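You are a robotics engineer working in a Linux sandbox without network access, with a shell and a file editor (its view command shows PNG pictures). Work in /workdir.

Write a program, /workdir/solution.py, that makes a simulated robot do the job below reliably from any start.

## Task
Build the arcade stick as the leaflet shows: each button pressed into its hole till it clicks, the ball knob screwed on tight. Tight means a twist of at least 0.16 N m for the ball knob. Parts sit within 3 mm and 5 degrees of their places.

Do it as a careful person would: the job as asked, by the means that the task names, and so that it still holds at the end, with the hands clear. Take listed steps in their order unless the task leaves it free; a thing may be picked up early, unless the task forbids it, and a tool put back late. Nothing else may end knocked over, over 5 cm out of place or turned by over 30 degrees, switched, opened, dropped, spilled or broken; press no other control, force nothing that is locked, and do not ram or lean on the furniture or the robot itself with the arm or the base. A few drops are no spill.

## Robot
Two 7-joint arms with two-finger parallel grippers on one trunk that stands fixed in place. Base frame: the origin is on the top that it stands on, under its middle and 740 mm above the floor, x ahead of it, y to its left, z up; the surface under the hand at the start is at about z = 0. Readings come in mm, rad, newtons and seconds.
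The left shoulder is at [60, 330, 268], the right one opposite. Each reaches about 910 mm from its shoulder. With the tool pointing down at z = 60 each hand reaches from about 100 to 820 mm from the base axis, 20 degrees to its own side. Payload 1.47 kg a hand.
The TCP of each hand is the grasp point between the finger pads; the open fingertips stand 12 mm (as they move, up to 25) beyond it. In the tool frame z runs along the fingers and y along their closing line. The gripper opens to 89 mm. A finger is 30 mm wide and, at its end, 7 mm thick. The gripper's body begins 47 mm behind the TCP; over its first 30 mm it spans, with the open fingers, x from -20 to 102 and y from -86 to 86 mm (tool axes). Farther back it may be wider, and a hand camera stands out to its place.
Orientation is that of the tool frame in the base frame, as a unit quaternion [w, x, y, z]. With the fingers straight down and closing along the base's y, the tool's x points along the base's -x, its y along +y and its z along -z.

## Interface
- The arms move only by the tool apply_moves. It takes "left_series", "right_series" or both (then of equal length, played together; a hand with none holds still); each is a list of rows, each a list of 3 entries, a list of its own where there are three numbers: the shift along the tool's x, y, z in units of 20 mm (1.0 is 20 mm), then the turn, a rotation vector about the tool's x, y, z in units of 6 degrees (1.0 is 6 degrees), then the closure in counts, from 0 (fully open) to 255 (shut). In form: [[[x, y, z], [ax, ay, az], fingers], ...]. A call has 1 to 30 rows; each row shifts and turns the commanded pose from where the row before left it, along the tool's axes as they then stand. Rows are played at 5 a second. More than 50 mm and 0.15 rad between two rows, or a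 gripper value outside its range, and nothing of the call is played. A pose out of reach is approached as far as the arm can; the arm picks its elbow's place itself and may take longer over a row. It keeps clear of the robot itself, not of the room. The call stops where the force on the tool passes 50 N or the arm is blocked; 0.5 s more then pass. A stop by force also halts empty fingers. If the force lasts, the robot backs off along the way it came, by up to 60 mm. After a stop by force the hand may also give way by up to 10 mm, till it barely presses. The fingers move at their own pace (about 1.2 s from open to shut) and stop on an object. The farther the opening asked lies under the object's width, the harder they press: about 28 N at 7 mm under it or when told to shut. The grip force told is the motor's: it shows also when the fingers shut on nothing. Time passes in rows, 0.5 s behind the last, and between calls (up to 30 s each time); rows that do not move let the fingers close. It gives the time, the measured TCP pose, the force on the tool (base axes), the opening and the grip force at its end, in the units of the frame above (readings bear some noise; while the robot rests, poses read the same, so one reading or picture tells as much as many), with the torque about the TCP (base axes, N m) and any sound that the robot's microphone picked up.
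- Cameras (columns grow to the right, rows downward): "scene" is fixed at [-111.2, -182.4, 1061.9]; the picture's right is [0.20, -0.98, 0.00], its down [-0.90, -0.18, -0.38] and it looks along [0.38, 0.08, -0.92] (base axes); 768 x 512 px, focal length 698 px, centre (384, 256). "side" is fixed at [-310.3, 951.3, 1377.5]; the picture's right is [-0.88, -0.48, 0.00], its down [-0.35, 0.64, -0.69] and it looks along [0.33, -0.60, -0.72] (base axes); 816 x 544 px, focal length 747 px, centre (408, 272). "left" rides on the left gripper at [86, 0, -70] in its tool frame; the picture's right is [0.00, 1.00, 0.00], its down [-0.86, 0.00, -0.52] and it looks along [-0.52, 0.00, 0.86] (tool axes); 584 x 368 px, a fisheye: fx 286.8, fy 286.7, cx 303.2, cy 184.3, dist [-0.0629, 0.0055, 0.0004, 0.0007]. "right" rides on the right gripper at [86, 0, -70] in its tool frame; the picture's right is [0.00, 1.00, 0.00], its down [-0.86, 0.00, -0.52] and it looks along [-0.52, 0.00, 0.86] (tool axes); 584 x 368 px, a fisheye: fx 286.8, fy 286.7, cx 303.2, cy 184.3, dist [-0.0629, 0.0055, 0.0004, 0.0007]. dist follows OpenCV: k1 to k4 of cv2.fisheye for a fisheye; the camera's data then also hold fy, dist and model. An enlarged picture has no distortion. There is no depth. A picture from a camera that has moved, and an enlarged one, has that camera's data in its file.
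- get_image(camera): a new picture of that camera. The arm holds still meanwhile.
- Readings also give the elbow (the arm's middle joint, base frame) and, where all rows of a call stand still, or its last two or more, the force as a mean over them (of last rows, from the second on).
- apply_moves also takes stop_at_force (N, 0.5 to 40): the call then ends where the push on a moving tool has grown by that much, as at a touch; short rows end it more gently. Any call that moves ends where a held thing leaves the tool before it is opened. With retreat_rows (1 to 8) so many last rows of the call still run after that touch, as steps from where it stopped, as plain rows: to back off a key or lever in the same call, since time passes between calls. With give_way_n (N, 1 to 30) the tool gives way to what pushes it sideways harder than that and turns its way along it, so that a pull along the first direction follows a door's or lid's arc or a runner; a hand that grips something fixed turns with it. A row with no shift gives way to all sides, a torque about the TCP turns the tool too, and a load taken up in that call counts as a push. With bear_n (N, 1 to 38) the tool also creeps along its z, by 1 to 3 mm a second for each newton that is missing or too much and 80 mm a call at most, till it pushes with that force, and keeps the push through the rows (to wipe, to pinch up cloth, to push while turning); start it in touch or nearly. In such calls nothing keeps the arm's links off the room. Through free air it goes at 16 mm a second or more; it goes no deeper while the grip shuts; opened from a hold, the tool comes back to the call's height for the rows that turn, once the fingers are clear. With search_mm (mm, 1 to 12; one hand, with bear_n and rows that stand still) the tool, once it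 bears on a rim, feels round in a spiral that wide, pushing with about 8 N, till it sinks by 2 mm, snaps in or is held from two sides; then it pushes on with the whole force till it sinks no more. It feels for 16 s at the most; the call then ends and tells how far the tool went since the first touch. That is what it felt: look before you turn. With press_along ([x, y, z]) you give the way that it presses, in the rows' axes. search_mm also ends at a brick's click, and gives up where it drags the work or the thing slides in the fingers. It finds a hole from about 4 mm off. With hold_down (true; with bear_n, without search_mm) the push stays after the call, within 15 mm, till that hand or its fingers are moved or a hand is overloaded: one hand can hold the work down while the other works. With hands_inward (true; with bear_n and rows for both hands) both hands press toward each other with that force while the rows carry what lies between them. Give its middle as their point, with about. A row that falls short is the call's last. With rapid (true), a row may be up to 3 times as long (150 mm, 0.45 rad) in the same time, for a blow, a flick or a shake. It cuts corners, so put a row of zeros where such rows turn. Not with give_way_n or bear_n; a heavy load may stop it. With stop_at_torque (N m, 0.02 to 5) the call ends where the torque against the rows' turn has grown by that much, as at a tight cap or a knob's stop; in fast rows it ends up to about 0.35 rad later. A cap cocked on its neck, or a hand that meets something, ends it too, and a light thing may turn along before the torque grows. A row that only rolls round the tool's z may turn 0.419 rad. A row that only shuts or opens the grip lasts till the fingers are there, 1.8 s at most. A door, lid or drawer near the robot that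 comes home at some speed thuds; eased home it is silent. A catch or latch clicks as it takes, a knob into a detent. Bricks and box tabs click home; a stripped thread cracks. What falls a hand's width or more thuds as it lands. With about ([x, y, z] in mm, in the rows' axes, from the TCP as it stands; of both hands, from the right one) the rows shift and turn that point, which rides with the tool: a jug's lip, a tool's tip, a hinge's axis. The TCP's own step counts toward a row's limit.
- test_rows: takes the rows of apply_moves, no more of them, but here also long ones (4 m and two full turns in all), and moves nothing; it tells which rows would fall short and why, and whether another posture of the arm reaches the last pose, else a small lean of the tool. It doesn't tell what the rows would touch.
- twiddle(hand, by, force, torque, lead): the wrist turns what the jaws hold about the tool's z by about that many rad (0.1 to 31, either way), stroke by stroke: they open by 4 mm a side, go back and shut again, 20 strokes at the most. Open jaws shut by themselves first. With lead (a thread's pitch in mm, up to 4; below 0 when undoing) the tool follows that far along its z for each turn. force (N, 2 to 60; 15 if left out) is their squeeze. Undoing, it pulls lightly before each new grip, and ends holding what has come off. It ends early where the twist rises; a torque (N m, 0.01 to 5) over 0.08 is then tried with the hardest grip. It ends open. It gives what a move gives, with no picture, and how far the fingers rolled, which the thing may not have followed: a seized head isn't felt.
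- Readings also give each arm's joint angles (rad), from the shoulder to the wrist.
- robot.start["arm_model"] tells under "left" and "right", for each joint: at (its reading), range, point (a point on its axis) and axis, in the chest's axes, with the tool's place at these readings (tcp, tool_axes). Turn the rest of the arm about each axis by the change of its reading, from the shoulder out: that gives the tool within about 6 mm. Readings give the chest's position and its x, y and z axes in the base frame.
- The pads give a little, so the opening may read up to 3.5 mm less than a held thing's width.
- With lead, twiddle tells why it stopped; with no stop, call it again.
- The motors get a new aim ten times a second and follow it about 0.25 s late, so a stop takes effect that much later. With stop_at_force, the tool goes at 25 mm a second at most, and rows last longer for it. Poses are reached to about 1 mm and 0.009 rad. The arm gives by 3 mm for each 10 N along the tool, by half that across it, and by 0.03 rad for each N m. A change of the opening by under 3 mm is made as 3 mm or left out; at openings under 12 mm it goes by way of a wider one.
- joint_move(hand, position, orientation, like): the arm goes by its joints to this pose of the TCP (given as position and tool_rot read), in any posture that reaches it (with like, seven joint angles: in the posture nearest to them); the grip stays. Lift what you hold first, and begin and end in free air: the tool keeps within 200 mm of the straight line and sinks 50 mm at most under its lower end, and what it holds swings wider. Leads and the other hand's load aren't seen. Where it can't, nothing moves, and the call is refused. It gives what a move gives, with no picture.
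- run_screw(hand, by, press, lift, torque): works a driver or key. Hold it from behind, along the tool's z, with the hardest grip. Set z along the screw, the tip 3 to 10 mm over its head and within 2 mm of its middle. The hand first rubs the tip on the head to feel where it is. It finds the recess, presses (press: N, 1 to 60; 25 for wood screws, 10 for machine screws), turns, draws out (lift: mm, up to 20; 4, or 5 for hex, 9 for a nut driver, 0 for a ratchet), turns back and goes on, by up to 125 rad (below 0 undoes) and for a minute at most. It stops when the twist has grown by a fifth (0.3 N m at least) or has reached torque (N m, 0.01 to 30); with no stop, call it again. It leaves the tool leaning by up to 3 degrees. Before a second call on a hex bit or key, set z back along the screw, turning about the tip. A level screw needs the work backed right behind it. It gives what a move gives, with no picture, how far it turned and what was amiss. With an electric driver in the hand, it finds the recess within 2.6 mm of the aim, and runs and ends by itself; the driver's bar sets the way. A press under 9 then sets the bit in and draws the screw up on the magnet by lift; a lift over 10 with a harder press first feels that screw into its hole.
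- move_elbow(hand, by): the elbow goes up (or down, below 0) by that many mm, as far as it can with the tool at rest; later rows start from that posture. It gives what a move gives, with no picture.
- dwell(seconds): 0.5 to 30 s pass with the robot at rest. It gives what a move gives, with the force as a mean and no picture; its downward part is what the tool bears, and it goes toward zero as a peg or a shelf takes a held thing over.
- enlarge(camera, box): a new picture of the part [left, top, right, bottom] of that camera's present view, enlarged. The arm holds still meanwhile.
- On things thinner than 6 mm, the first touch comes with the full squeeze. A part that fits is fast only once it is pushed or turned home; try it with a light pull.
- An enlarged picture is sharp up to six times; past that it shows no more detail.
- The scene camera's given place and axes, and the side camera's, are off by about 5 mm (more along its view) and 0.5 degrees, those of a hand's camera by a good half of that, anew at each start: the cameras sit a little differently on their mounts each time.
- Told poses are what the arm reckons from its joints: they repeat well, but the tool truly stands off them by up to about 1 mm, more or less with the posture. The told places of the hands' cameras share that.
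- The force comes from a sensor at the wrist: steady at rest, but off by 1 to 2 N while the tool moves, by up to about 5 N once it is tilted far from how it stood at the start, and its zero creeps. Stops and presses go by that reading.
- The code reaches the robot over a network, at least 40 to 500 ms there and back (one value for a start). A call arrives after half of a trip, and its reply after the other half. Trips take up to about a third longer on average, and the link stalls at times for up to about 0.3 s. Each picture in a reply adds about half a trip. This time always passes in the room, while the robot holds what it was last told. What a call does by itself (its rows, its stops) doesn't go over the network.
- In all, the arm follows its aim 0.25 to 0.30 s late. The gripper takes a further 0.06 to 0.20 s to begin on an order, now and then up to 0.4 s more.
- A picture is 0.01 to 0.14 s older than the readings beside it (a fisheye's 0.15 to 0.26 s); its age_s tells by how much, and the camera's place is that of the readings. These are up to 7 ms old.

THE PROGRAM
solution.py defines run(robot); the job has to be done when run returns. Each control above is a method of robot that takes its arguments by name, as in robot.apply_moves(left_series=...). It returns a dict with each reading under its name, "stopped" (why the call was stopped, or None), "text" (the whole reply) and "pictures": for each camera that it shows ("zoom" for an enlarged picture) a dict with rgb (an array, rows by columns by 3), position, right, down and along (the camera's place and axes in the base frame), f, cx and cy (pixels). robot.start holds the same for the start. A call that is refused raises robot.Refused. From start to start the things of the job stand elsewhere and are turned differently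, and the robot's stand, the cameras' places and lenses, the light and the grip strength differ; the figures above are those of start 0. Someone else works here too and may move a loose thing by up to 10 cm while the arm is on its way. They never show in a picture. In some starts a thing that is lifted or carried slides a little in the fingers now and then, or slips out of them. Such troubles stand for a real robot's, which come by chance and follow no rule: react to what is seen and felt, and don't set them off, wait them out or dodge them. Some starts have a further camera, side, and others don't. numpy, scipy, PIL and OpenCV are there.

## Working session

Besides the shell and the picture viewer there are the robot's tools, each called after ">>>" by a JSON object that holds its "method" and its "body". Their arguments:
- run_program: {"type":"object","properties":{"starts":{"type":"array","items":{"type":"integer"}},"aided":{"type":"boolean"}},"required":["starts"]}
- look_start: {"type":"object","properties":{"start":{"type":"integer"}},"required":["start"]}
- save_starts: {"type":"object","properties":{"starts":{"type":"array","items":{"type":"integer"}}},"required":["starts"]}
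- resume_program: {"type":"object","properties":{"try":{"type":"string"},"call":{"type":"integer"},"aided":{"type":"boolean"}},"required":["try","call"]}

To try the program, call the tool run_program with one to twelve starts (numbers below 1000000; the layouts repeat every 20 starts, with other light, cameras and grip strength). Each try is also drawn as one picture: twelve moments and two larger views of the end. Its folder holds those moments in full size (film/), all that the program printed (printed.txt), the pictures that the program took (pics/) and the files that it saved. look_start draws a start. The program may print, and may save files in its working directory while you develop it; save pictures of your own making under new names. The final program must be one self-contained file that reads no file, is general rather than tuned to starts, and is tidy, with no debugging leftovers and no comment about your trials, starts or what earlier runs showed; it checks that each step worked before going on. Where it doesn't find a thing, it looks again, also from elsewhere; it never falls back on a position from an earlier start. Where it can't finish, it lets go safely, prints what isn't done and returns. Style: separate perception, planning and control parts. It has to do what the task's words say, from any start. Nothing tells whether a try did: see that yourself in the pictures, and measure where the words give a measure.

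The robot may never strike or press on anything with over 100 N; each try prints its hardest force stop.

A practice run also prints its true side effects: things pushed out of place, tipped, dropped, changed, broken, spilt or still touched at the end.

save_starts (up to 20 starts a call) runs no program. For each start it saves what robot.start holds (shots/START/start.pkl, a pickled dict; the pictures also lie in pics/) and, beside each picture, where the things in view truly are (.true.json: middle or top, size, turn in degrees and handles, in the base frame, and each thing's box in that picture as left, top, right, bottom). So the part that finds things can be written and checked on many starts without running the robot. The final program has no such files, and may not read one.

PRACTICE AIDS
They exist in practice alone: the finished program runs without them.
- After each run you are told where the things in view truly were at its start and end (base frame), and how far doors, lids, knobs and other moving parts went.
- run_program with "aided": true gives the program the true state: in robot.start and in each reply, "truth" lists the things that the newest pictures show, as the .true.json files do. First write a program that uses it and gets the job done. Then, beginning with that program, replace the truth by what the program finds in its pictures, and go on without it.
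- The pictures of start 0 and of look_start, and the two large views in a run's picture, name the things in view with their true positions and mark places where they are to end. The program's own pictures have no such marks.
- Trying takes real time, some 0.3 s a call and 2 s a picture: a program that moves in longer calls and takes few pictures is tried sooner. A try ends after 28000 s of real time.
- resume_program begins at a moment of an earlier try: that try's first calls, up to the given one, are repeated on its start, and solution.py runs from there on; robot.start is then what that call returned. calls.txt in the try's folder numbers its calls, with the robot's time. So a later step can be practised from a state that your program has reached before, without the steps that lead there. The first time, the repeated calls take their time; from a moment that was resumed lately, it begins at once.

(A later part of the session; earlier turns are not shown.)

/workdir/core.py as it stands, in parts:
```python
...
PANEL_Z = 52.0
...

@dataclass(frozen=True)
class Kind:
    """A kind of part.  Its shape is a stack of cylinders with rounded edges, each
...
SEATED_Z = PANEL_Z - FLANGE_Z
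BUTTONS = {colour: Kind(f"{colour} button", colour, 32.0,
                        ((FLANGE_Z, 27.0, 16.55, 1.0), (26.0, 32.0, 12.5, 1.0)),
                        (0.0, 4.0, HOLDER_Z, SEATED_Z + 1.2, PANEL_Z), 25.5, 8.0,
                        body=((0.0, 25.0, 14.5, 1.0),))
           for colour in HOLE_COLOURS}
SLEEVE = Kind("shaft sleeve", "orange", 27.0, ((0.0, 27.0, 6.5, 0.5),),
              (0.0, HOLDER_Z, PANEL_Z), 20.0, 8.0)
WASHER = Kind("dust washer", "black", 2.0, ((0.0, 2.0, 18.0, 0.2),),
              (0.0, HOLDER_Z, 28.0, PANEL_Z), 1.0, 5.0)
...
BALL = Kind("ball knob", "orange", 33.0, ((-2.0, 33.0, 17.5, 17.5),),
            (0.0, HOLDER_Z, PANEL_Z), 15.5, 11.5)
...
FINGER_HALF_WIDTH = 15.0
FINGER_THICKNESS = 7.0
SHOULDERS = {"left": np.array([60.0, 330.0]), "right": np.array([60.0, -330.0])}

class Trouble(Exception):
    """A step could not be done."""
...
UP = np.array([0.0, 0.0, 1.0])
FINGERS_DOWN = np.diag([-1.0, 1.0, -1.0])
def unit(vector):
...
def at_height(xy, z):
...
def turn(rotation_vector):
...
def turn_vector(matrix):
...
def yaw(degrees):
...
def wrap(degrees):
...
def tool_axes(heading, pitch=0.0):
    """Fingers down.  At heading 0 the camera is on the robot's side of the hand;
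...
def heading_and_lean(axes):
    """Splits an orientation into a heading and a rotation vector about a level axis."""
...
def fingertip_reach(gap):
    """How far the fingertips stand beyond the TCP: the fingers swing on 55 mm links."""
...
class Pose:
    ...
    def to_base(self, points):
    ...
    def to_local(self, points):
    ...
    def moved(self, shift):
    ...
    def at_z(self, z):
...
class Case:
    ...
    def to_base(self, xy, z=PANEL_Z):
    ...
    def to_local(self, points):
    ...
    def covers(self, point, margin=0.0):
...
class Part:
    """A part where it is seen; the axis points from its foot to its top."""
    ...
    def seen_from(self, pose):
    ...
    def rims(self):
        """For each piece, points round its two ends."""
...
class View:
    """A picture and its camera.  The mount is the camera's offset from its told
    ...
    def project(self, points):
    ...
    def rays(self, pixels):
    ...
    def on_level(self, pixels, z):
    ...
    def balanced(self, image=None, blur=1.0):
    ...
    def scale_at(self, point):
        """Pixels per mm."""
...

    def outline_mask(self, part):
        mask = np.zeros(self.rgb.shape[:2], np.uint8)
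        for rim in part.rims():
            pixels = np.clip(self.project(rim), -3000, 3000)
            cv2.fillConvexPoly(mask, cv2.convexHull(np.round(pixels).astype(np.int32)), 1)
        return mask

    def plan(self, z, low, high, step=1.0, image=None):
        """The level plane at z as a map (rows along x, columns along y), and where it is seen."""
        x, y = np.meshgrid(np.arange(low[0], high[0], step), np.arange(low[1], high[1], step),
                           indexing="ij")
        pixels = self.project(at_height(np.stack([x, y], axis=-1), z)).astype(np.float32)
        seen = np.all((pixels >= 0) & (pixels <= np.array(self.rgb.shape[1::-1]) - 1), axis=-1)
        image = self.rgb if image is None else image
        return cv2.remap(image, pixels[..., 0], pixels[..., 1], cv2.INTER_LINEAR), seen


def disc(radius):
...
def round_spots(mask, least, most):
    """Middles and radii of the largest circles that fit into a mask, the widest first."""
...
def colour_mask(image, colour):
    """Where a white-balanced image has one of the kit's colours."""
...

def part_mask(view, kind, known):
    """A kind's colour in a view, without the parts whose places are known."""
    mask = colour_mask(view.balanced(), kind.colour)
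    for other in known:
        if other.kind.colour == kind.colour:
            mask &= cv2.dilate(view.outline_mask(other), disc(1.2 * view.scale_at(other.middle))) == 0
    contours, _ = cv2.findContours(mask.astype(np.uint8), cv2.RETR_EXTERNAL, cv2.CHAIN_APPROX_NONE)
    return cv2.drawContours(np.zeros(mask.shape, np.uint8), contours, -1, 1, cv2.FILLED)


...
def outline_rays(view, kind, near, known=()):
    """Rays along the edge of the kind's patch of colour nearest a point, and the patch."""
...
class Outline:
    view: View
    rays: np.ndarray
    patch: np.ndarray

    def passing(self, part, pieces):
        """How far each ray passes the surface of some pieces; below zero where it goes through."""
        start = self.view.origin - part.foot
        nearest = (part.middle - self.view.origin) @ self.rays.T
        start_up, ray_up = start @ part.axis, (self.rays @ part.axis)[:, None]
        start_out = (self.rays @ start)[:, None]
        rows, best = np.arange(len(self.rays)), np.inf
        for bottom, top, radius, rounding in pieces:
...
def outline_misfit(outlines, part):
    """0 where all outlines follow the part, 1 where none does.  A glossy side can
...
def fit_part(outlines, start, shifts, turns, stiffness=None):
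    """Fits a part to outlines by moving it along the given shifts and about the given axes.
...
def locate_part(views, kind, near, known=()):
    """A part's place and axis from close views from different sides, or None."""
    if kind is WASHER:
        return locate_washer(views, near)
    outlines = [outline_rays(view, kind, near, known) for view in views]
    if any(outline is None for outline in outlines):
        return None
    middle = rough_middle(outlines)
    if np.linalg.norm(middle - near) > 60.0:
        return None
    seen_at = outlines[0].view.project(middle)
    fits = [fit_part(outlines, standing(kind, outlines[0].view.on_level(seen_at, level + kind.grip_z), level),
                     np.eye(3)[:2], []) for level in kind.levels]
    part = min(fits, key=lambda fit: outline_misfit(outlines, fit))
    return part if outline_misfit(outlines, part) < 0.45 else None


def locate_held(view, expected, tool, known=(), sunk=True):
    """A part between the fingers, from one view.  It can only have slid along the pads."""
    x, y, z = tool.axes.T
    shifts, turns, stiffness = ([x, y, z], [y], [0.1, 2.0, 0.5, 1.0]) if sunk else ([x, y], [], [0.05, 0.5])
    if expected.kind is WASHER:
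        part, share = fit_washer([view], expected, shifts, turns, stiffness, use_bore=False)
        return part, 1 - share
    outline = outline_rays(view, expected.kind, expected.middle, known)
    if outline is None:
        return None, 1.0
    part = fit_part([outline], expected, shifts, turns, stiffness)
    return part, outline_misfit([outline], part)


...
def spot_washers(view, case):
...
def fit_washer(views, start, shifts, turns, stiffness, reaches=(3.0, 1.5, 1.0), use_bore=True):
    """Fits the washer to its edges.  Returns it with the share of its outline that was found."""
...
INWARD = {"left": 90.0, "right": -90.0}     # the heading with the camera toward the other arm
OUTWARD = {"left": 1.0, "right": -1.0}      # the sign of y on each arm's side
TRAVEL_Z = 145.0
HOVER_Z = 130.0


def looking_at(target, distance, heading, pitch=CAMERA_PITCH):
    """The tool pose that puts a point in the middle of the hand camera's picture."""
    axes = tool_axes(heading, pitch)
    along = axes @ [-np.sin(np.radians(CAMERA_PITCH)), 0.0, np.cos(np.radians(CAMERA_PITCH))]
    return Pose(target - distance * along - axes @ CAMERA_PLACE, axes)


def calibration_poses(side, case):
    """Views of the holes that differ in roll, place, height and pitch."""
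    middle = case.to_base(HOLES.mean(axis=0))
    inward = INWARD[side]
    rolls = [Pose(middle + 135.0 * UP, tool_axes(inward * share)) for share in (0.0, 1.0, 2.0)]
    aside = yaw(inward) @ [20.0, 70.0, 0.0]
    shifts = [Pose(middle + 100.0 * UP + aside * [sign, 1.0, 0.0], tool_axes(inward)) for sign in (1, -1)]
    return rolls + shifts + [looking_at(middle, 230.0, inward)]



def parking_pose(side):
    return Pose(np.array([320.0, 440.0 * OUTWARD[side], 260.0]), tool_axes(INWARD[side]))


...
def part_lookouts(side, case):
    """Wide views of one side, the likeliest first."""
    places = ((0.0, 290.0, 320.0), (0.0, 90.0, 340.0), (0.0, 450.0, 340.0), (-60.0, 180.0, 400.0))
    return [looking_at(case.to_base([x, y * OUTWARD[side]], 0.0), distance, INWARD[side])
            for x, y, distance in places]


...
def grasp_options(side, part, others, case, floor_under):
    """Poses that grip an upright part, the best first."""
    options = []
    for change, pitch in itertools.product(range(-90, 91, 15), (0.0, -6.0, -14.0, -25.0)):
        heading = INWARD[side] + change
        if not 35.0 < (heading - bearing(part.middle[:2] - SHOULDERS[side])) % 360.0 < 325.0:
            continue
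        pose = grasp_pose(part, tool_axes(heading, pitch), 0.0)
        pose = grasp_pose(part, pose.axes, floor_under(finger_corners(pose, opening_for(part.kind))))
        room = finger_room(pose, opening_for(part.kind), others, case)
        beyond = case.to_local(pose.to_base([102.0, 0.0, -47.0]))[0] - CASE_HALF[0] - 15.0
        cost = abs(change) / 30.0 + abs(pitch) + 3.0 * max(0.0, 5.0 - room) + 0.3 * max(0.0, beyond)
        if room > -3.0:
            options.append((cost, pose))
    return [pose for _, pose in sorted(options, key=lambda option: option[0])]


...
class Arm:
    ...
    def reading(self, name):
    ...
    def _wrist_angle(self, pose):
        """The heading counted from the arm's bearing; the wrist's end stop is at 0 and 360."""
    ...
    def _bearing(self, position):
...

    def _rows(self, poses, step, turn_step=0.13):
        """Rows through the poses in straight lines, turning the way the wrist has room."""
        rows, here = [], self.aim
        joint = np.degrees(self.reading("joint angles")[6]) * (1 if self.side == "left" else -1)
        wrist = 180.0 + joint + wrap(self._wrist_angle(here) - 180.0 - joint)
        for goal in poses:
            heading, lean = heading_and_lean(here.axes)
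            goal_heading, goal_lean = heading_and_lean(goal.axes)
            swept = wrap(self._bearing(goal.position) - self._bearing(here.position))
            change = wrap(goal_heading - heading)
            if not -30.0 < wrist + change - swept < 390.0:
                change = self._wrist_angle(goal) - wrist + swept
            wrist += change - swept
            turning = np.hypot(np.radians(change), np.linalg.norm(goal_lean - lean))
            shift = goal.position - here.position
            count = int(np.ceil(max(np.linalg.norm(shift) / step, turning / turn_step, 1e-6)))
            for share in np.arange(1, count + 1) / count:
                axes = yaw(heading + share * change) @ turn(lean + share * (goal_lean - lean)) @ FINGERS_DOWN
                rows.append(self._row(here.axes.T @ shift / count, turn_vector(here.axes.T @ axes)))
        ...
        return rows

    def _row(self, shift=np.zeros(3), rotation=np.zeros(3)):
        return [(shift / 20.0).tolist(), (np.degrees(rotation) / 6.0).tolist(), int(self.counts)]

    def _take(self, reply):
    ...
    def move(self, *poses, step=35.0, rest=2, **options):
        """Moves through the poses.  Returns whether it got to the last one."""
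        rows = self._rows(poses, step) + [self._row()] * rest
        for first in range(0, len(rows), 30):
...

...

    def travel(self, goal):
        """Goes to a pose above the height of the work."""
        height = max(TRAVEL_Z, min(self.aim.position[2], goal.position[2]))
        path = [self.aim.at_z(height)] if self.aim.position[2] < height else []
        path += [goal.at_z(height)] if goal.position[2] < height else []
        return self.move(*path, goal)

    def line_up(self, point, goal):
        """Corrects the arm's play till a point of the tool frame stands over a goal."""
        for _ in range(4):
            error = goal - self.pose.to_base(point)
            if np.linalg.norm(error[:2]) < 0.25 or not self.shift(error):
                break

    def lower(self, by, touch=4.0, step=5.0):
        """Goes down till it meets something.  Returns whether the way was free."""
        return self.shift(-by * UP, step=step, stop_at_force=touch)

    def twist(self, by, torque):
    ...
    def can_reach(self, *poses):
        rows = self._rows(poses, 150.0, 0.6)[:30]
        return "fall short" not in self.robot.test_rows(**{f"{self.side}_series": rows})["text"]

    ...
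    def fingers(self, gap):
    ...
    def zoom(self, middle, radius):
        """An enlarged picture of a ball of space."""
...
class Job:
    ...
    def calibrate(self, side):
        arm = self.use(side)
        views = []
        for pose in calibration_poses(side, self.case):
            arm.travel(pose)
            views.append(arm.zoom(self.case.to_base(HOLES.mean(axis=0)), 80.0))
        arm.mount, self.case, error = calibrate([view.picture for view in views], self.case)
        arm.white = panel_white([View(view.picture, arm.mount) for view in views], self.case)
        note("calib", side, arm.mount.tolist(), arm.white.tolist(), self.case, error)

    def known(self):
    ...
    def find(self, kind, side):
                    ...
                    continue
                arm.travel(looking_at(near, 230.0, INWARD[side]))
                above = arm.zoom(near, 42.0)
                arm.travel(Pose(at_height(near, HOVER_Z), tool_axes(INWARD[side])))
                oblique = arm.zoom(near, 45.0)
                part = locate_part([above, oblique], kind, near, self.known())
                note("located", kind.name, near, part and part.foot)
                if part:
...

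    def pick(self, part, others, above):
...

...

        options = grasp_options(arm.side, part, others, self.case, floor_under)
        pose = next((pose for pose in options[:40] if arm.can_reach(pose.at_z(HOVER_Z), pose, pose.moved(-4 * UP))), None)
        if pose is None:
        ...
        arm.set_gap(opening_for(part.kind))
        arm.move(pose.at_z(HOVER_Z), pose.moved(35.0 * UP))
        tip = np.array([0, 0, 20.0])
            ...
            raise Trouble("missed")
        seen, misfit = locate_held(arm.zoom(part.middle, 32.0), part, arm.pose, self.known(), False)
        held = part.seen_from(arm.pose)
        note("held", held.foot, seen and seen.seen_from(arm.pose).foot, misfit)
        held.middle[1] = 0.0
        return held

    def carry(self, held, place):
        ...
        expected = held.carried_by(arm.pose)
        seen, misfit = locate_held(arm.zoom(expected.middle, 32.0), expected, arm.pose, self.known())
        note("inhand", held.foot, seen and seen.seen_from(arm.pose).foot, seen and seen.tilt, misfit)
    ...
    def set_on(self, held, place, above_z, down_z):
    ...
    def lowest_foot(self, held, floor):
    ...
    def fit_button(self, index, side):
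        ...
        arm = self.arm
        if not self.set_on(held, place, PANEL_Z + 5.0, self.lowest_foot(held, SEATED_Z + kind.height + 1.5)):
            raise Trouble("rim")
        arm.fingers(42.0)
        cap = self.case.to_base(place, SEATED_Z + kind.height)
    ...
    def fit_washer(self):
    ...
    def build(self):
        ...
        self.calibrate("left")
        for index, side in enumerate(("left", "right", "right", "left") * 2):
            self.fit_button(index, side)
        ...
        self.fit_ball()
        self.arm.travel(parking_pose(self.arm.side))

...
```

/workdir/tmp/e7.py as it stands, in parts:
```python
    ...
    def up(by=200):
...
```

```bash
cd /workdir
R=runs/010_start0/pics; Q=runs/010_start3/pics; ls $Q/*zoom.png | tail -8; python3 tmp/mont.py tmp/m1.png 4 384 $R/057_zoom.png $R/061_zoom.png $R/062_zoom.png $R/100_zoom.png $R/103_zoom.png $(ls $Q/*zoom.png | tail -3)
```

```text
runs/010_start3/pics/282_zoom.png
runs/010_start3/pics/286_zoom.png
runs/010_start3/pics/287_zoom.png
runs/010_start3/pics/303_zoom.png
runs/010_start3/pics/305_zoom.png
runs/010_start3/pics/314_zoom.png
runs/010_start3/pics/318_zoom.png
runs/010_start3/pics/319_zoom.png
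```

View /workdir/tmp/m1.png

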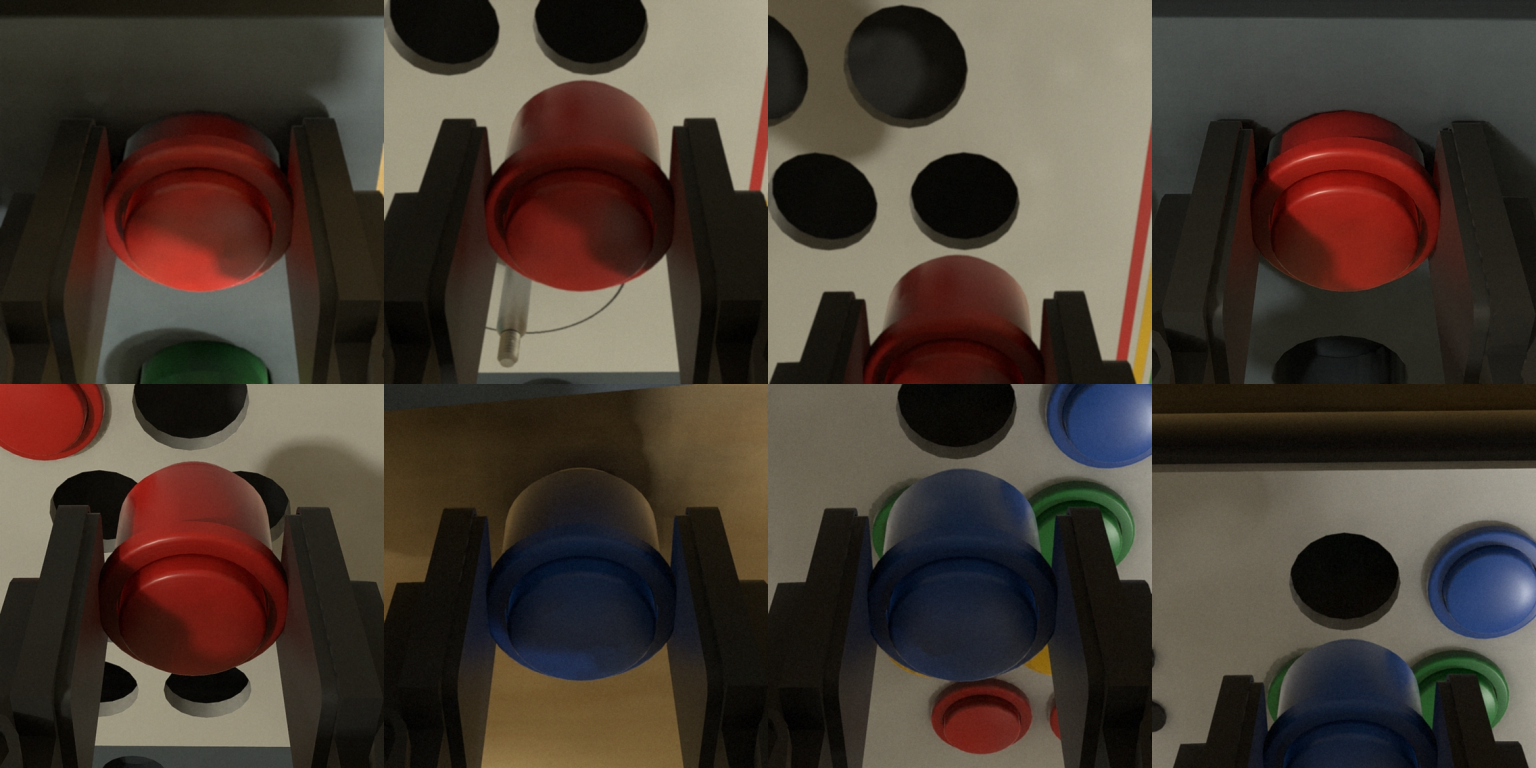

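```bash
cd /workdir && cat > solution.py <<'P'
import numpy as np
def run(robot):
    s=robot.start; out=[]
    def sh(r,t=''): out.append(f"{t} z{r['right_position']} F{r['right_force']} {(r['stopped'] or '')[:20]}")
    sh(s)
    row=lambda dz:[[0,0,dz/20],[0,0,0],255]
    for k in range(7): sh(robot.apply_moves(right_series=[row(2),row(0),row(0)]),'step')
    for rep in range(3):
      for f,n,st in((3,5,2.6),(3,13,1.0),(5,5,2.6)):
        z=robot.apply_moves(right_series=[row(0)])['right_position'][2]
        robot.apply_moves(right_series=[row(-(98.5-z)),row(0),row(0)])
        r=robot.apply_moves(right_series=[row(st)]*n+[row(0)]*2,stop_at_force=f); sh(r,f'{f},{st}')
    print('\n'.join(out)); print([l for l in r['text'].split('\n') if not l.startswith(('left','right_','chest','truth'))])
P
```

```text
(no output)
```

>>> {"method": "resume_program", "body": {"try": "010_start0", "call": 89, "aided": true}}

```text
start 0: the program ran to its end; ended at 204 s after 34 calls; force stops 0; side effects: stick red1 is still touched; picture: runs/014_start0/film.png
truly, at the start (base frame, mm): shaft sleeve middle [337.0, 196.0, 33.0], turned -90.0 degrees; dust washer middle [337.0, 132.0, 29.0], turned -90.0 degrees; green arcade button middle [215.0, 191.0, 20.0], turned -90.0 degrees; red arcade button middle [215.0, 129.0, 20.0], turned -90.0 degrees; yellow arcade button middle [238.0, 247.0, 16.0], turned -34.0 degrees; blue arcade button middle [273.0, 129.0, 20.0], turned -90.0 degrees; yellow arcade button middle [215.0, -309.0, 20.0], turned -90.0 degrees; blue arcade button middle [284.0, -464.0, 16.0], turned 23.0 degrees; red arcade button middle [273.0, -309.0, 20.0], turned -90.0 degrees; green arcade button middle [226.0, -421.0,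 16.0], turned 84.0 degrees; ball knob middle [337.0, -340.0, 37.0], turned -90.0 degrees; arcade stick leaflet middle [517.0, -357.0, 133.0], turned -91.0 degrees; teal t-shirt middle [530.0, 34.0, 46.0], its own corners (two of the hem, then the upper outer ends) [[629.0, -9.0, 2.0], [597.0, 10.0, 2.0], [627.0, 73.0, 31.0], [626.0, 60.0, 4.0]], the middle of its top edge [472.0, 55.0, 79.0], 13% lying open; sleeve holder middle [277.0, 160.0, 16.0], turned -90.0 degrees; ball holder middle [277.0, -340.0, 14.0], turned -90.0 degrees; arcade stick case middle [282.0, -90.0, 45.0], turned -90.0 degrees
truly, at the end (base frame, mm): shaft sleeve middle [337.0, 196.0, 33.0], turned -90.0 degrees; dust washer middle [337.0, 132.0, 29.0], turned -90.0 degrees; green arcade button middle [215.0, 191.0, 20.0], turned -90.0 degrees; red arcade button middle [258.0, -90.0, 44.0], turned -90.0 degrees; yellow arcade button middle [238.0, 247.0, 16.0], turned -34.0 degrees; blue arcade button middle [273.0, 129.0, 20.0], turned -90.0 degrees; yellow arcade button middle [215.0, -309.0, 20.0], turned -90.0 degrees; blue arcade button middle [284.0, -464.0, 16.0], turned 23.0 degrees; red arcade button middle [297.0, -90.0, 60.0], turned -90.0 degrees; green arcade button middle [226.0, -421.0, 16.0], turned 84.0 degrees; ball knob middle [337.0, -340.0, 37.0], turned -90.0 degrees; arcade stick case middle [282.0, -90.0, 45.0], turned -90.0 degrees; green lead middle [344.0, 420.0, 3.0]; sleeve holder middle [277.0, 160.0, 16.0], turned -90.0 degrees; ball holder middle [277.0, -340.0, 14.0], turned -90.0 degrees; teal t-shirt middle [530.0, 34.0, 46.0], its own corners (two of the hem, then the upper outer ends) [[629.0, -9.0, 2.0], [597.0, 10.0, 2.0], [627.0, 73.0, 31.0], [626.0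, 60.0, 4.0]], the middle of its top edge [472.0, 55.0, 79.0], 13% lying open
 z[297.4, -89.3, 98.3] F[0.3, 0.3, 0.0] 
step z[297.6, -90.1, 95.9] F[0.1, 0.1, -0.2] 
step z[297.6, -90.0, 94.8] F[0.0, 0.3, -0.1] 
step z[297.7, -89.9, 92.3] F[0.2, 0.3, -0.1] 
step z[297.9, -89.7, 90.3] F[0.4, 0.3, -0.3] 
step z[297.1, -89.7, 88.5] F[-0.1, 0.2, -0.1] 
step z[297.3, -90.0, 86.2] F[-0.6, 0.6, -0.5] 
step z[297.1, -90.0, 84.1] F[-0.1, 0.5, -0.1] 
3,2.6 z[297.0, -89.6, 85.5] F[-1.2, 0.8, -0.5] 
3,1.0 z[297.3, -89.9, 88.1] F[-0.1, 0.7, -0.2] stopped in row 13 (r
5,2.6 z[297.3, -90.0, 85.3] F[-1.1, 0.1, -0.8] 
3,2.6 z[297.2, -89.8, 85.7] F[0.0, 0.6, -0.5] 
3,1.0 z[297.4, -89.5, 88.3] F[-0.1, 0.3, -0.1] stopped in row 13 (r
5,2.6 z[297.3, -89.7, 88.1] F[0.0, 0.1, 0.2] stopped in row 6 (ri
3,2.6 z[297.3, -89.6, 88.0] F[-0.3, 0.3, 0.0] stopped in row 6 (ri
3,1.0 z[297.2, -89.9, 85.5] F[-0.2, 0.4, -0.2] 
5,2.6 z[297.2, -89.8, 85.3] F[-0.8, 0.2, -0.6] 
['time: 203.4', "right joints allow a turn about the tool's z of: [3.84, -2.443]"]
```

```bash
cd /workdir && df -h . | tail -1
python3 - <<'P'
s=open('src/00_head.py').read()
s=s.replace('''SHOULDERS = {''','''SHOULDER_Z = 268.0
WRIST_BEHIND = 247.0        # the wrist's middle, from the TCP: along the fingers and across them
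WRIST_ASIDE = 76.0
SHOULDERS = {''')
open('src/00_head.py','w').write(s)

s=open('src/20_view.py').read()
a=s.index('    def outline_mask(self, part):'); b=s.index('    def plan(')
s=s[:a]+'''    def hull_mask(self, solids):
        """The pixels that convex solids cover, each given by its corner points."""
        mask = np.zeros(self.rgb.shape[:2], np.uint8)
        for corners in solids:
            pixels = np.clip(self.project(corners), -3000, 3000)
            cv2.fillConvexPoly(mask, cv2.convexHull(np.round(pixels).astype(np.int32)), 1)
        return mask

'''+s[b:]
open('src/20_view.py','w').write(s)

s=open('src/24_parts.py').read()
a=s.index('def part_mask('); b=s.index('@dataclass\nclass Outline')
s=s[:a]+'''def look_alikes(kind, parts):
    """The solids of those parts that have the kind's colour."""
    return [rim for part in parts if part.kind.colour == kind.colour for rim in part.rims()]


def part_mask(view, kind, ignored):
    """A kind's colour in a view and the pixels that were left out: those of the ignored solids."""
    left_out = np.zeros(view.rgb.shape[:2], np.uint8)
    for solid in ignored:
        left_out |= cv2.dilate(view.hull_mask([solid]), disc(0.8 * view.scale_at(solid.mean(axis=0))))
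    mask = (colour_mask(view.balanced(), kind.colour) & (left_out == 0)).astype(np.uint8)
    contours, _ = cv2.findContours(mask, cv2.RETR_EXTERNAL, cv2.CHAIN_APPROX_NONE)
    return cv2.drawContours(mask, contours, -1, 1, cv2.FILLED), left_out


def spot_parts(view, kind, case, known=()):
    """Rough middles of what may be parts of a kind in a wide view."""
    if kind is WASHER:
        return spot_washers(view, case)
    low, high = case.middle - [330.0, 650.0], case.middle + [330.0, 650.0]
    level = 26.0
    mask, seen = view.plan(level, low, high, image=part_mask(view, kind, look_alikes(kind, known))[0] * 255)
    least, most = (3.2, 10.0) if kind is SLEEVE else (10.5, 25.0) if kind is BALL else (8.0, 25.0)
    places = []
    for cell, _ in round_spots((mask > 127) & seen, least, most):
        place = at_height(cell + low, level)
        raised = view.on_level(view.project(place), PANEL_Z + 12.0)
        places.append(raised if case.covers(raised) else place)
    return places


def find_outline(view, kind, near, ignored=()):
    """The edge of the kind's patch of colour nearest a point, or None."""
    scale = view.scale_at(near)
    mask, left_out = part_mask(view, kind, ignored)
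    contours, _ = cv2.findContours(cv2.morphologyEx(mask, cv2.MORPH_OPEN, disc(scale)),
                                   cv2.RETR_EXTERNAL, cv2.CHAIN_APPROX_NONE)
    contours = [c for c in contours if cv2.contourArea(c) > 1.2 * (kind.radius * scale) ** 2]
    if not contours:
        return None
    pixel = tuple(float(value) for value in view.project(near))
    pixels = max(contours, key=lambda c: cv2.pointPolygonTest(c, pixel, True))[:, 0]
    cut = cv2.dilate(left_out, disc(0.6 * scale + 1), borderType=cv2.BORDER_CONSTANT, borderValue=1)
    pixels = pixels[cut[pixels[:, 1], pixels[:, 0]] == 0]
    if len(pixels) < 1.5 * kind.radius * scale:
        return None
    return Outline(view, view.rays(pixels[np.linspace(0, len(pixels) - 1, 80).astype(int)]))


'''+s[b:]
s=s.replace("    rays: np.ndarray\n    patch: np.ndarray\n","    rays: np.ndarray\n")
s=s.replace("outlines = [outline_rays(view, kind, near, known) for view in views]","outlines = [find_outline(view, kind, near, look_alikes(kind, known)) for view in views]")
a=s.index('def locate_held(')
s=s[:a]+'''def locate_held(view, expected, tool, gap, known=()):
    """A part between the fingers, from one view.  It can only have slid along the pads."""
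    x, y, z = tool.axes.T
    shifts, turns, stiffness = [x, y, z], [y], [0.1, 2.0, 0.1, 0.3]
    if expected.kind is WASHER:
        part, share = fit_washer([view], expected, shifts, turns, stiffness)
        return part, 1 - share
    outline = find_outline(view, expected.kind, expected.middle,
                           finger_solids(tool, gap) + look_alikes(expected.kind, known))
    if outline is None:
        return None, 1.0
    part = fit_part([outline], expected, shifts, turns, stiffness)
    return part, outline_misfit([outline], part)
'''
open('src/24_parts.py','w').write(s)

s=open('src/10_geometry.py').read()
s=s.replace('''@dataclass
class Case:''','''def finger_solids(pose, gap, thickness=FINGER_THICKNESS):
    """The corners of the two fingers."""
    return [pose.to_base(list(itertools.product((-FINGER_HALF_WIDTH, FINGER_HALF_WIDTH),
                                                (side * gap / 2, side * (gap / 2 + thickness)),
                                                (fingertip_reach(gap) - 50.0, fingertip_reach(gap)))))
            for side in (-1, 1)]


@dataclass
class Case:''')
open('src/10_geometry.py','w').write(s)

s=open('src/30_plan.py').read()
s=s.replace('''TRAVEL_Z = 145.0
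HOVER_Z = 130.0
''','''TRAVEL_Z = 145.0


def unfolded(side, pose):
    """Whether the wrist is far enough from the shoulder for the elbow to stay up.
    Nearer than that the arm swings its elbow out sideways, into the room."""
    along = pose.axes[:, 2]
    reach = pose.position - WRIST_BEHIND * along - at_height(SHOULDERS[side], SHOULDER_Z)
    return np.linalg.norm(reach - WRIST_ASIDE * unit(reach - (reach @ along) * along)) > 150.0


def lifted_till_unfolded(side, pose):
    while not unfolded(side, pose):
        pose = pose.moved(5.0 * UP)
    return pose


def close_looks(side, place, case):
    """Two poses that show a place from different sides; the second is right over it."""
    over = Pose(at_height(place, TRAVEL_Z), tool_axes(INWARD[side]))
    aside = over.moved([-85.0 if case.to_local(place)[0] > 25.0 else 85.0, 0.0, 0.0])
    return [lifted_till_unfolded(side, pose) for pose in (aside, over)]
''')
s=s.replace("return Pose(np.array([320.0, 440.0 * OUTWARD[side], 260.0])","return Pose(np.array([310.0, 410.0 * OUTWARD[side], 260.0])")
s=s.replace("(0.0, 450.0, 340.0)","(0.0, 400.0, 340.0)")
s=s.replace('''    for change, pitch in itertools.product(range(-90, 91, 15), (0.0, -6.0, -14.0, -25.0)):''','''    for change, pitch in itertools.product(range(-120, 121, 15), (0.0, -4.0, -8.0, -12.0, -16.0, -22.0, -30.0)):''')
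s=s.replace("        if room > -3.0:","        if room > -3.0 and unfolded(side, pose):")
open('src/30_plan.py','w').write(s)

s=open('src/40_arm.py').read()
a=s.index('    def _rows('); b=s.index('    def _row(self')
s=s[:a]+'''    def _path(self, poses, step, turn_step=0.13):
        """Steps from the commanded pose through the poses in straight lines,
        turning the way the wrist has room."""
        path = [self.aim]
        joint = np.degrees(self.reading("joint angles")[6]) * OUTWARD[self.side]
        wrist = 180.0 + joint + wrap(self._wrist_angle(self.aim) - 180.0 - joint)
        for goal in poses:
            here = path[-1]
            heading, lean = heading_and_lean(here.axes)
            goal_heading, goal_lean = heading_and_lean(goal.axes)
            swept = wrap(self._bearing(goal.position) - self._bearing(here.position))
            change = wrap(goal_heading - heading)
            if not -30.0 < wrist + change - swept < 390.0:
                change = self._wrist_angle(goal) - wrist + swept
            wrist += change - swept
            turning = np.hypot(np.radians(change), np.linalg.norm(goal_lean - lean))
            shift = goal.position - here.position
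            count = int(np.ceil(max(np.linalg.norm(shift) / step, turning / turn_step, 1e-6)))
            for share in np.arange(1, count + 1) / count:
                axes = yaw(heading + share * change) @ turn(lean + share * (goal_lean - lean)) @ FINGERS_DOWN
                path.append(Pose(here.position + share * shift, axes))
        return path

    def _rows(self, path):
        return [self._row(start.to_local(end.position), turn_vector(start.axes.T @ end.axes))
                for start, end in zip(path, path[1:])]

'''+s[b:]
s=s.replace("rows = self._rows(poses, step) + [self._row()] * rest","rows = self._rows(self._path(poses, step)) + [self._row()] * rest")
s=s.replace("rows = self._rows(poses, 150.0, 0.6)[:30]","rows = self._rows(self._path(poses, 150.0, 0.6))[:30]")
a=s.index('    def travel('); b=s.index('    def line_up(')
s=s[:a]+'''    def travel(self, goal):
        """Goes to a pose by a way that is above the work and keeps the elbow up."""
        self.raise_elbow()
        for height in np.arange(TRAVEL_Z, 330.0, 15.0):
            ends = [pose.at_z(max(height, pose.position[2])) for pose in (self.aim, goal)]
            if all(unfolded(self.side, pose) for pose in self._path(ends, 35.0)[1:]
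                   if pose.position[2] > height - 0.1):
                break
        return self.move(*ends, goal)

    def raise_elbow(self):
        """Brings back an elbow that has drifted out to the side."""
        ahead = unit(self.pose.position[:2] - SHOULDERS[self.side])
        aside = (self.reading("elbow")[:2] - SHOULDERS[self.side]) @ [-ahead[1], ahead[0]]
        if aside * OUTWARD[self.side] > 60.0 or abs(aside) > 130.0:
            self._take(self.robot.move_elbow(hand=self.side, by=200.0))

'''+s[b:]
open('src/40_arm.py','w').write(s)

s=open('src/50_job.py').read()
s=s.replace('''                arm.travel(looking_at(near, 230.0, INWARD[side]))
                above = arm.zoom(near, 42.0)
                arm.travel(Pose(at_height(near, HOVER_Z), tool_axes(INWARD[side])))
                oblique = arm.zoom(near, 45.0)
                part = locate_part([above, oblique], kind, near, self.known())
''','''                views = []
                for look in close_looks(side, near, self.case):
                    arm.travel(look)
                    views.append(arm.zoom(near, 45.0))
                above = views[-1]
                part = locate_part(views, kind, near, self.known())
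''')
s=s.replace("if arm.can_reach(pose.at_z(HOVER_Z), pose, pose.moved(-4 * UP))), None)","if arm.can_reach(pose.at_z(TRAVEL_Z + 30), pose)), None)")
s=s.replace("arm.move(pose.at_z(HOVER_Z), pose.moved(35.0 * UP))","arm.travel(pose.moved(35.0 * UP))")
a=s.index("        seen, misfit = locate_held(arm.zoom(part.middle"); b=s.index("        held.middle[1] = 0.0")
s=s[:a]+"        held = part.seen_from(arm.pose)\n"+s[b:]
s=s.replace("expected, arm.pose, self.known())","expected, arm.pose, arm.gap, self.known())")
s=s.replace('''        if not self.set_on(held, place, PANEL_Z + 5.0, self.lowest_foot(held, SEATED_Z + kind.height + 1.5)):
            raise Trouble("rim")
''','''        if not self.set_on(held, place, PANEL_Z + 5.0, PANEL_Z - 3.5):
            raise Trouble("rim")
        arm.lower(arm.pose.to_base(held.foot)[2] - self.lowest_foot(held, SEATED_Z + kind.height + 1.5), touch=12.0, step=2.0)
''')
a=s.index("        for index, side in enumerate"); b=s.index("        self.arm.travel(parking_pose(self.arm.side))")
s=s[:a]+'''        steps = [lambda index=index, side=side: self.fit_button(index, side)
                 for index, side in enumerate(("left", "right", "right", "left") * 2)]
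        for step in steps + [self.fit_sleeve, self.fit_washer, self.fit_ball]:
            for attempt in range(3):
                try:
                    step()
                    break
                except Trouble as trouble:
                    note("TROUBLE", str(trouble))
                    self.arm.look()
                    if str(trouble) == "rim" or attempt == 2:
                        raise
                    self.arm.fingers(50.0)
'''+s[b:]
open('src/50_job.py','w').write(s)
P
cat > tmp/dev.py <<'P'
import pickle as _pk, hashlib as _hl, copyreg as _cr, re as _re
_LOG=open('log.txt','w'); _S={'n':0,'t':0,'truth':{},'rec':[],'elbow':0,'press':''}
def _fmt(x):
    if isinstance(x,np.ndarray): return str(np.round(x,2).tolist()).replace(' ','')
    if isinstance(x,(float,np.floating)): return str(round(float(x),2))
    if isinstance(x,Case): return f'Case({_fmt(x.middle)},{x.heading:.2f})'
    if isinstance(x,Part): return f'{x.kind.name}@{_fmt(x.foot)}ax{_fmt(x.axis)}'
    if isinstance(x,Kind): return x.name
    if isinstance(x,(tuple,list)): return '('+','.join(_fmt(y) for y in x)+')'
    return str(x)
def note(*a): print(f"#{_S['n']} {_S['t']:.0f}s",*[_fmt(x) for x in a],file=_LOG,flush=True)
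log=note
def _plain(x):
    if isinstance(x,View): return ('View',{k:v for k,v in x.__dict__.items() if k in('white','origin','axes','focal','centre','fisheye')},_hl.md5(np.ascontiguousarray(x.rgb)).hexdigest())
    if isinstance(x,Kind): return ('Kind',x.name)
    if isinstance(x,Part): return ('Part',x.kind.name,x.middle,x.axis)
    if isinstance(x,Pose): return ('Pose',x.position,x.axes)
    if isinstance(x,Case): return ('Case',x.middle,x.heading)
    if isinstance(x,(list,tuple,range)): return [_plain(y) for y in x]
    return x
def _record(name):
    f=globals()[name]
    def g(*a):
        _S['rec'].append(dict(f=name,n=_S['n'],args=_plain(a),truth=dict(_S['truth']))); return f(*a)
    globals()[name]=g
for _n in('locate_part','locate_held','refine_case','spot_parts','find_case','sits_at'):
    if _n in globals(): _record(_n)
def _truth(r,side):
    T=[t for t in r.get('truth') or [] if any(k in t['name'] for k in('button','knob','washer','shaft','case','holder'))]
    _S['truth']={'T':[(t['name'],t['centre'],t['tilt'],t['yaw']) for t in T]}
    return _S['truth']['T']
class _Spy:
    def __init__(s,r): s._r=r; s.start=r.start; s.Refused=r.Refused
    def __getattr__(s,k):
        f=getattr(s._r,k)
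        def call(**kw):
            r=f(**kw); _S['n']+=1; _S['t']=r.get('time',_S['t'])
            if r.get('stopped') and not ('stop_at_force' in kw and 'as was asked' in r['stopped']) and 'torque asked' not in r['stopped']: note('  STOP',k,r['stopped'][:160])
            if r.get('heard') and r.get('heard')!='snap': note('  HEARD',r['heard'])
            if 'out of reach' in r['text'] and k not in('test_rows','move_elbow'): note('  SHORT',[l[:120] for l in r['text'].split('\n') if 'reach' in l])
            for l in r['text'].split('\n'):
                if ('leant' in l or 'hardest press' in l) and l!=_S['press']: _S['press']=l; note('  LEAN',l)
            if 'right_elbow' in r and _S['n']>6 and r['right_elbow'][1]<min(_S['elbow'],-440): _S['elbow']=r['right_elbow'][1]; note('  ELBOW',r['right_elbow'],r['right_position'])
            if 'truth' in r: _truth(r,None)
            return r
        return call
_run=run
def run(robot):
    try: _run(_Spy(robot))
    except Exception:
        import traceback; note(traceback.format_exc()); print('CRASH')
    _pk.dump(_S['rec'],open('rec.pkl','wb'))
P
cat > tmp/rec.py <<'P'
import sys,pickle,glob,hashlib,os; sys.path[:0]=['/workdir/tmp','/workdir']
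from core import *
from mont import mont
KINDS={k.name:k for k in (*BUTTONS.values(),SLEEVE,WASHER,BALL)}
def load(run,names):
    run='/workdir/runs/'+os.path.basename(run); idx=run+'/idx.pkl'
    if not os.path.exists(run+'/rec.pkl'): return
    rd=lambda f:np.ascontiguousarray(cv2.imread(f)[:,:,::-1])
    if not os.path.exists(idx): pickle.dump({hashlib.md5(rd(f)).hexdigest():f for f in glob.glob(run+'/pics/*.png')},open(idx,'wb'))
    files=pickle.load(open(idx,'rb'))
    def un(x):
        if isinstance(x,tuple):
            if x[0]=='View':
                v=View.__new__(View); v.__dict__.update(x[1]); v.rgb=rd(files[x[2]]); v.file=files[x[2]]; return v
            if x[0]=='Kind': return KINDS[x[1]]
            if x[0]=='Part': return Part(KINDS[x[1]],x[2],x[3])
            if x[0]=='Pose': return Pose(x[1],x[2])
            if x[0]=='Case': return Case(x[1],x[2])
        return [un(y) for y in x] if isinstance(x,list) else x
    for r in pickle.load(open(run+'/rec.pkl','rb')):
        if r['f'] in names:
            try: a=un(r['args'])
            except KeyError: continue
            yield dict(r,args=a,run=os.path.basename(run))
def runs(*pats): return sorted(r for p in pats for r in glob.glob('/workdir/runs/'+p))
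def draw(v,parts=(),outline=None):
    im=v.rgb[:,:,::-1].copy()
    for p,c in zip(parts,((255,255,255),(0,255,0),(255,255,0))):
        if p is None: continue
        cs,_=cv2.findContours(v.hull_mask(p.rims()),cv2.RETR_EXTERNAL,cv2.CHAIN_APPROX_NONE); cv2.drawContours(im,cs,-1,c,1)
    if outline is not None:
        for q in v.project(v.origin+100*outline.rays): cv2.circle(im,tuple(q.round().astype(int).tolist()),2,(255,0,255),-1)
    return im
P
./build.sh tmp/dev.py && echo ok
```

```text
/dev/vda        252G  1.8G   80G   3% /
ok
```

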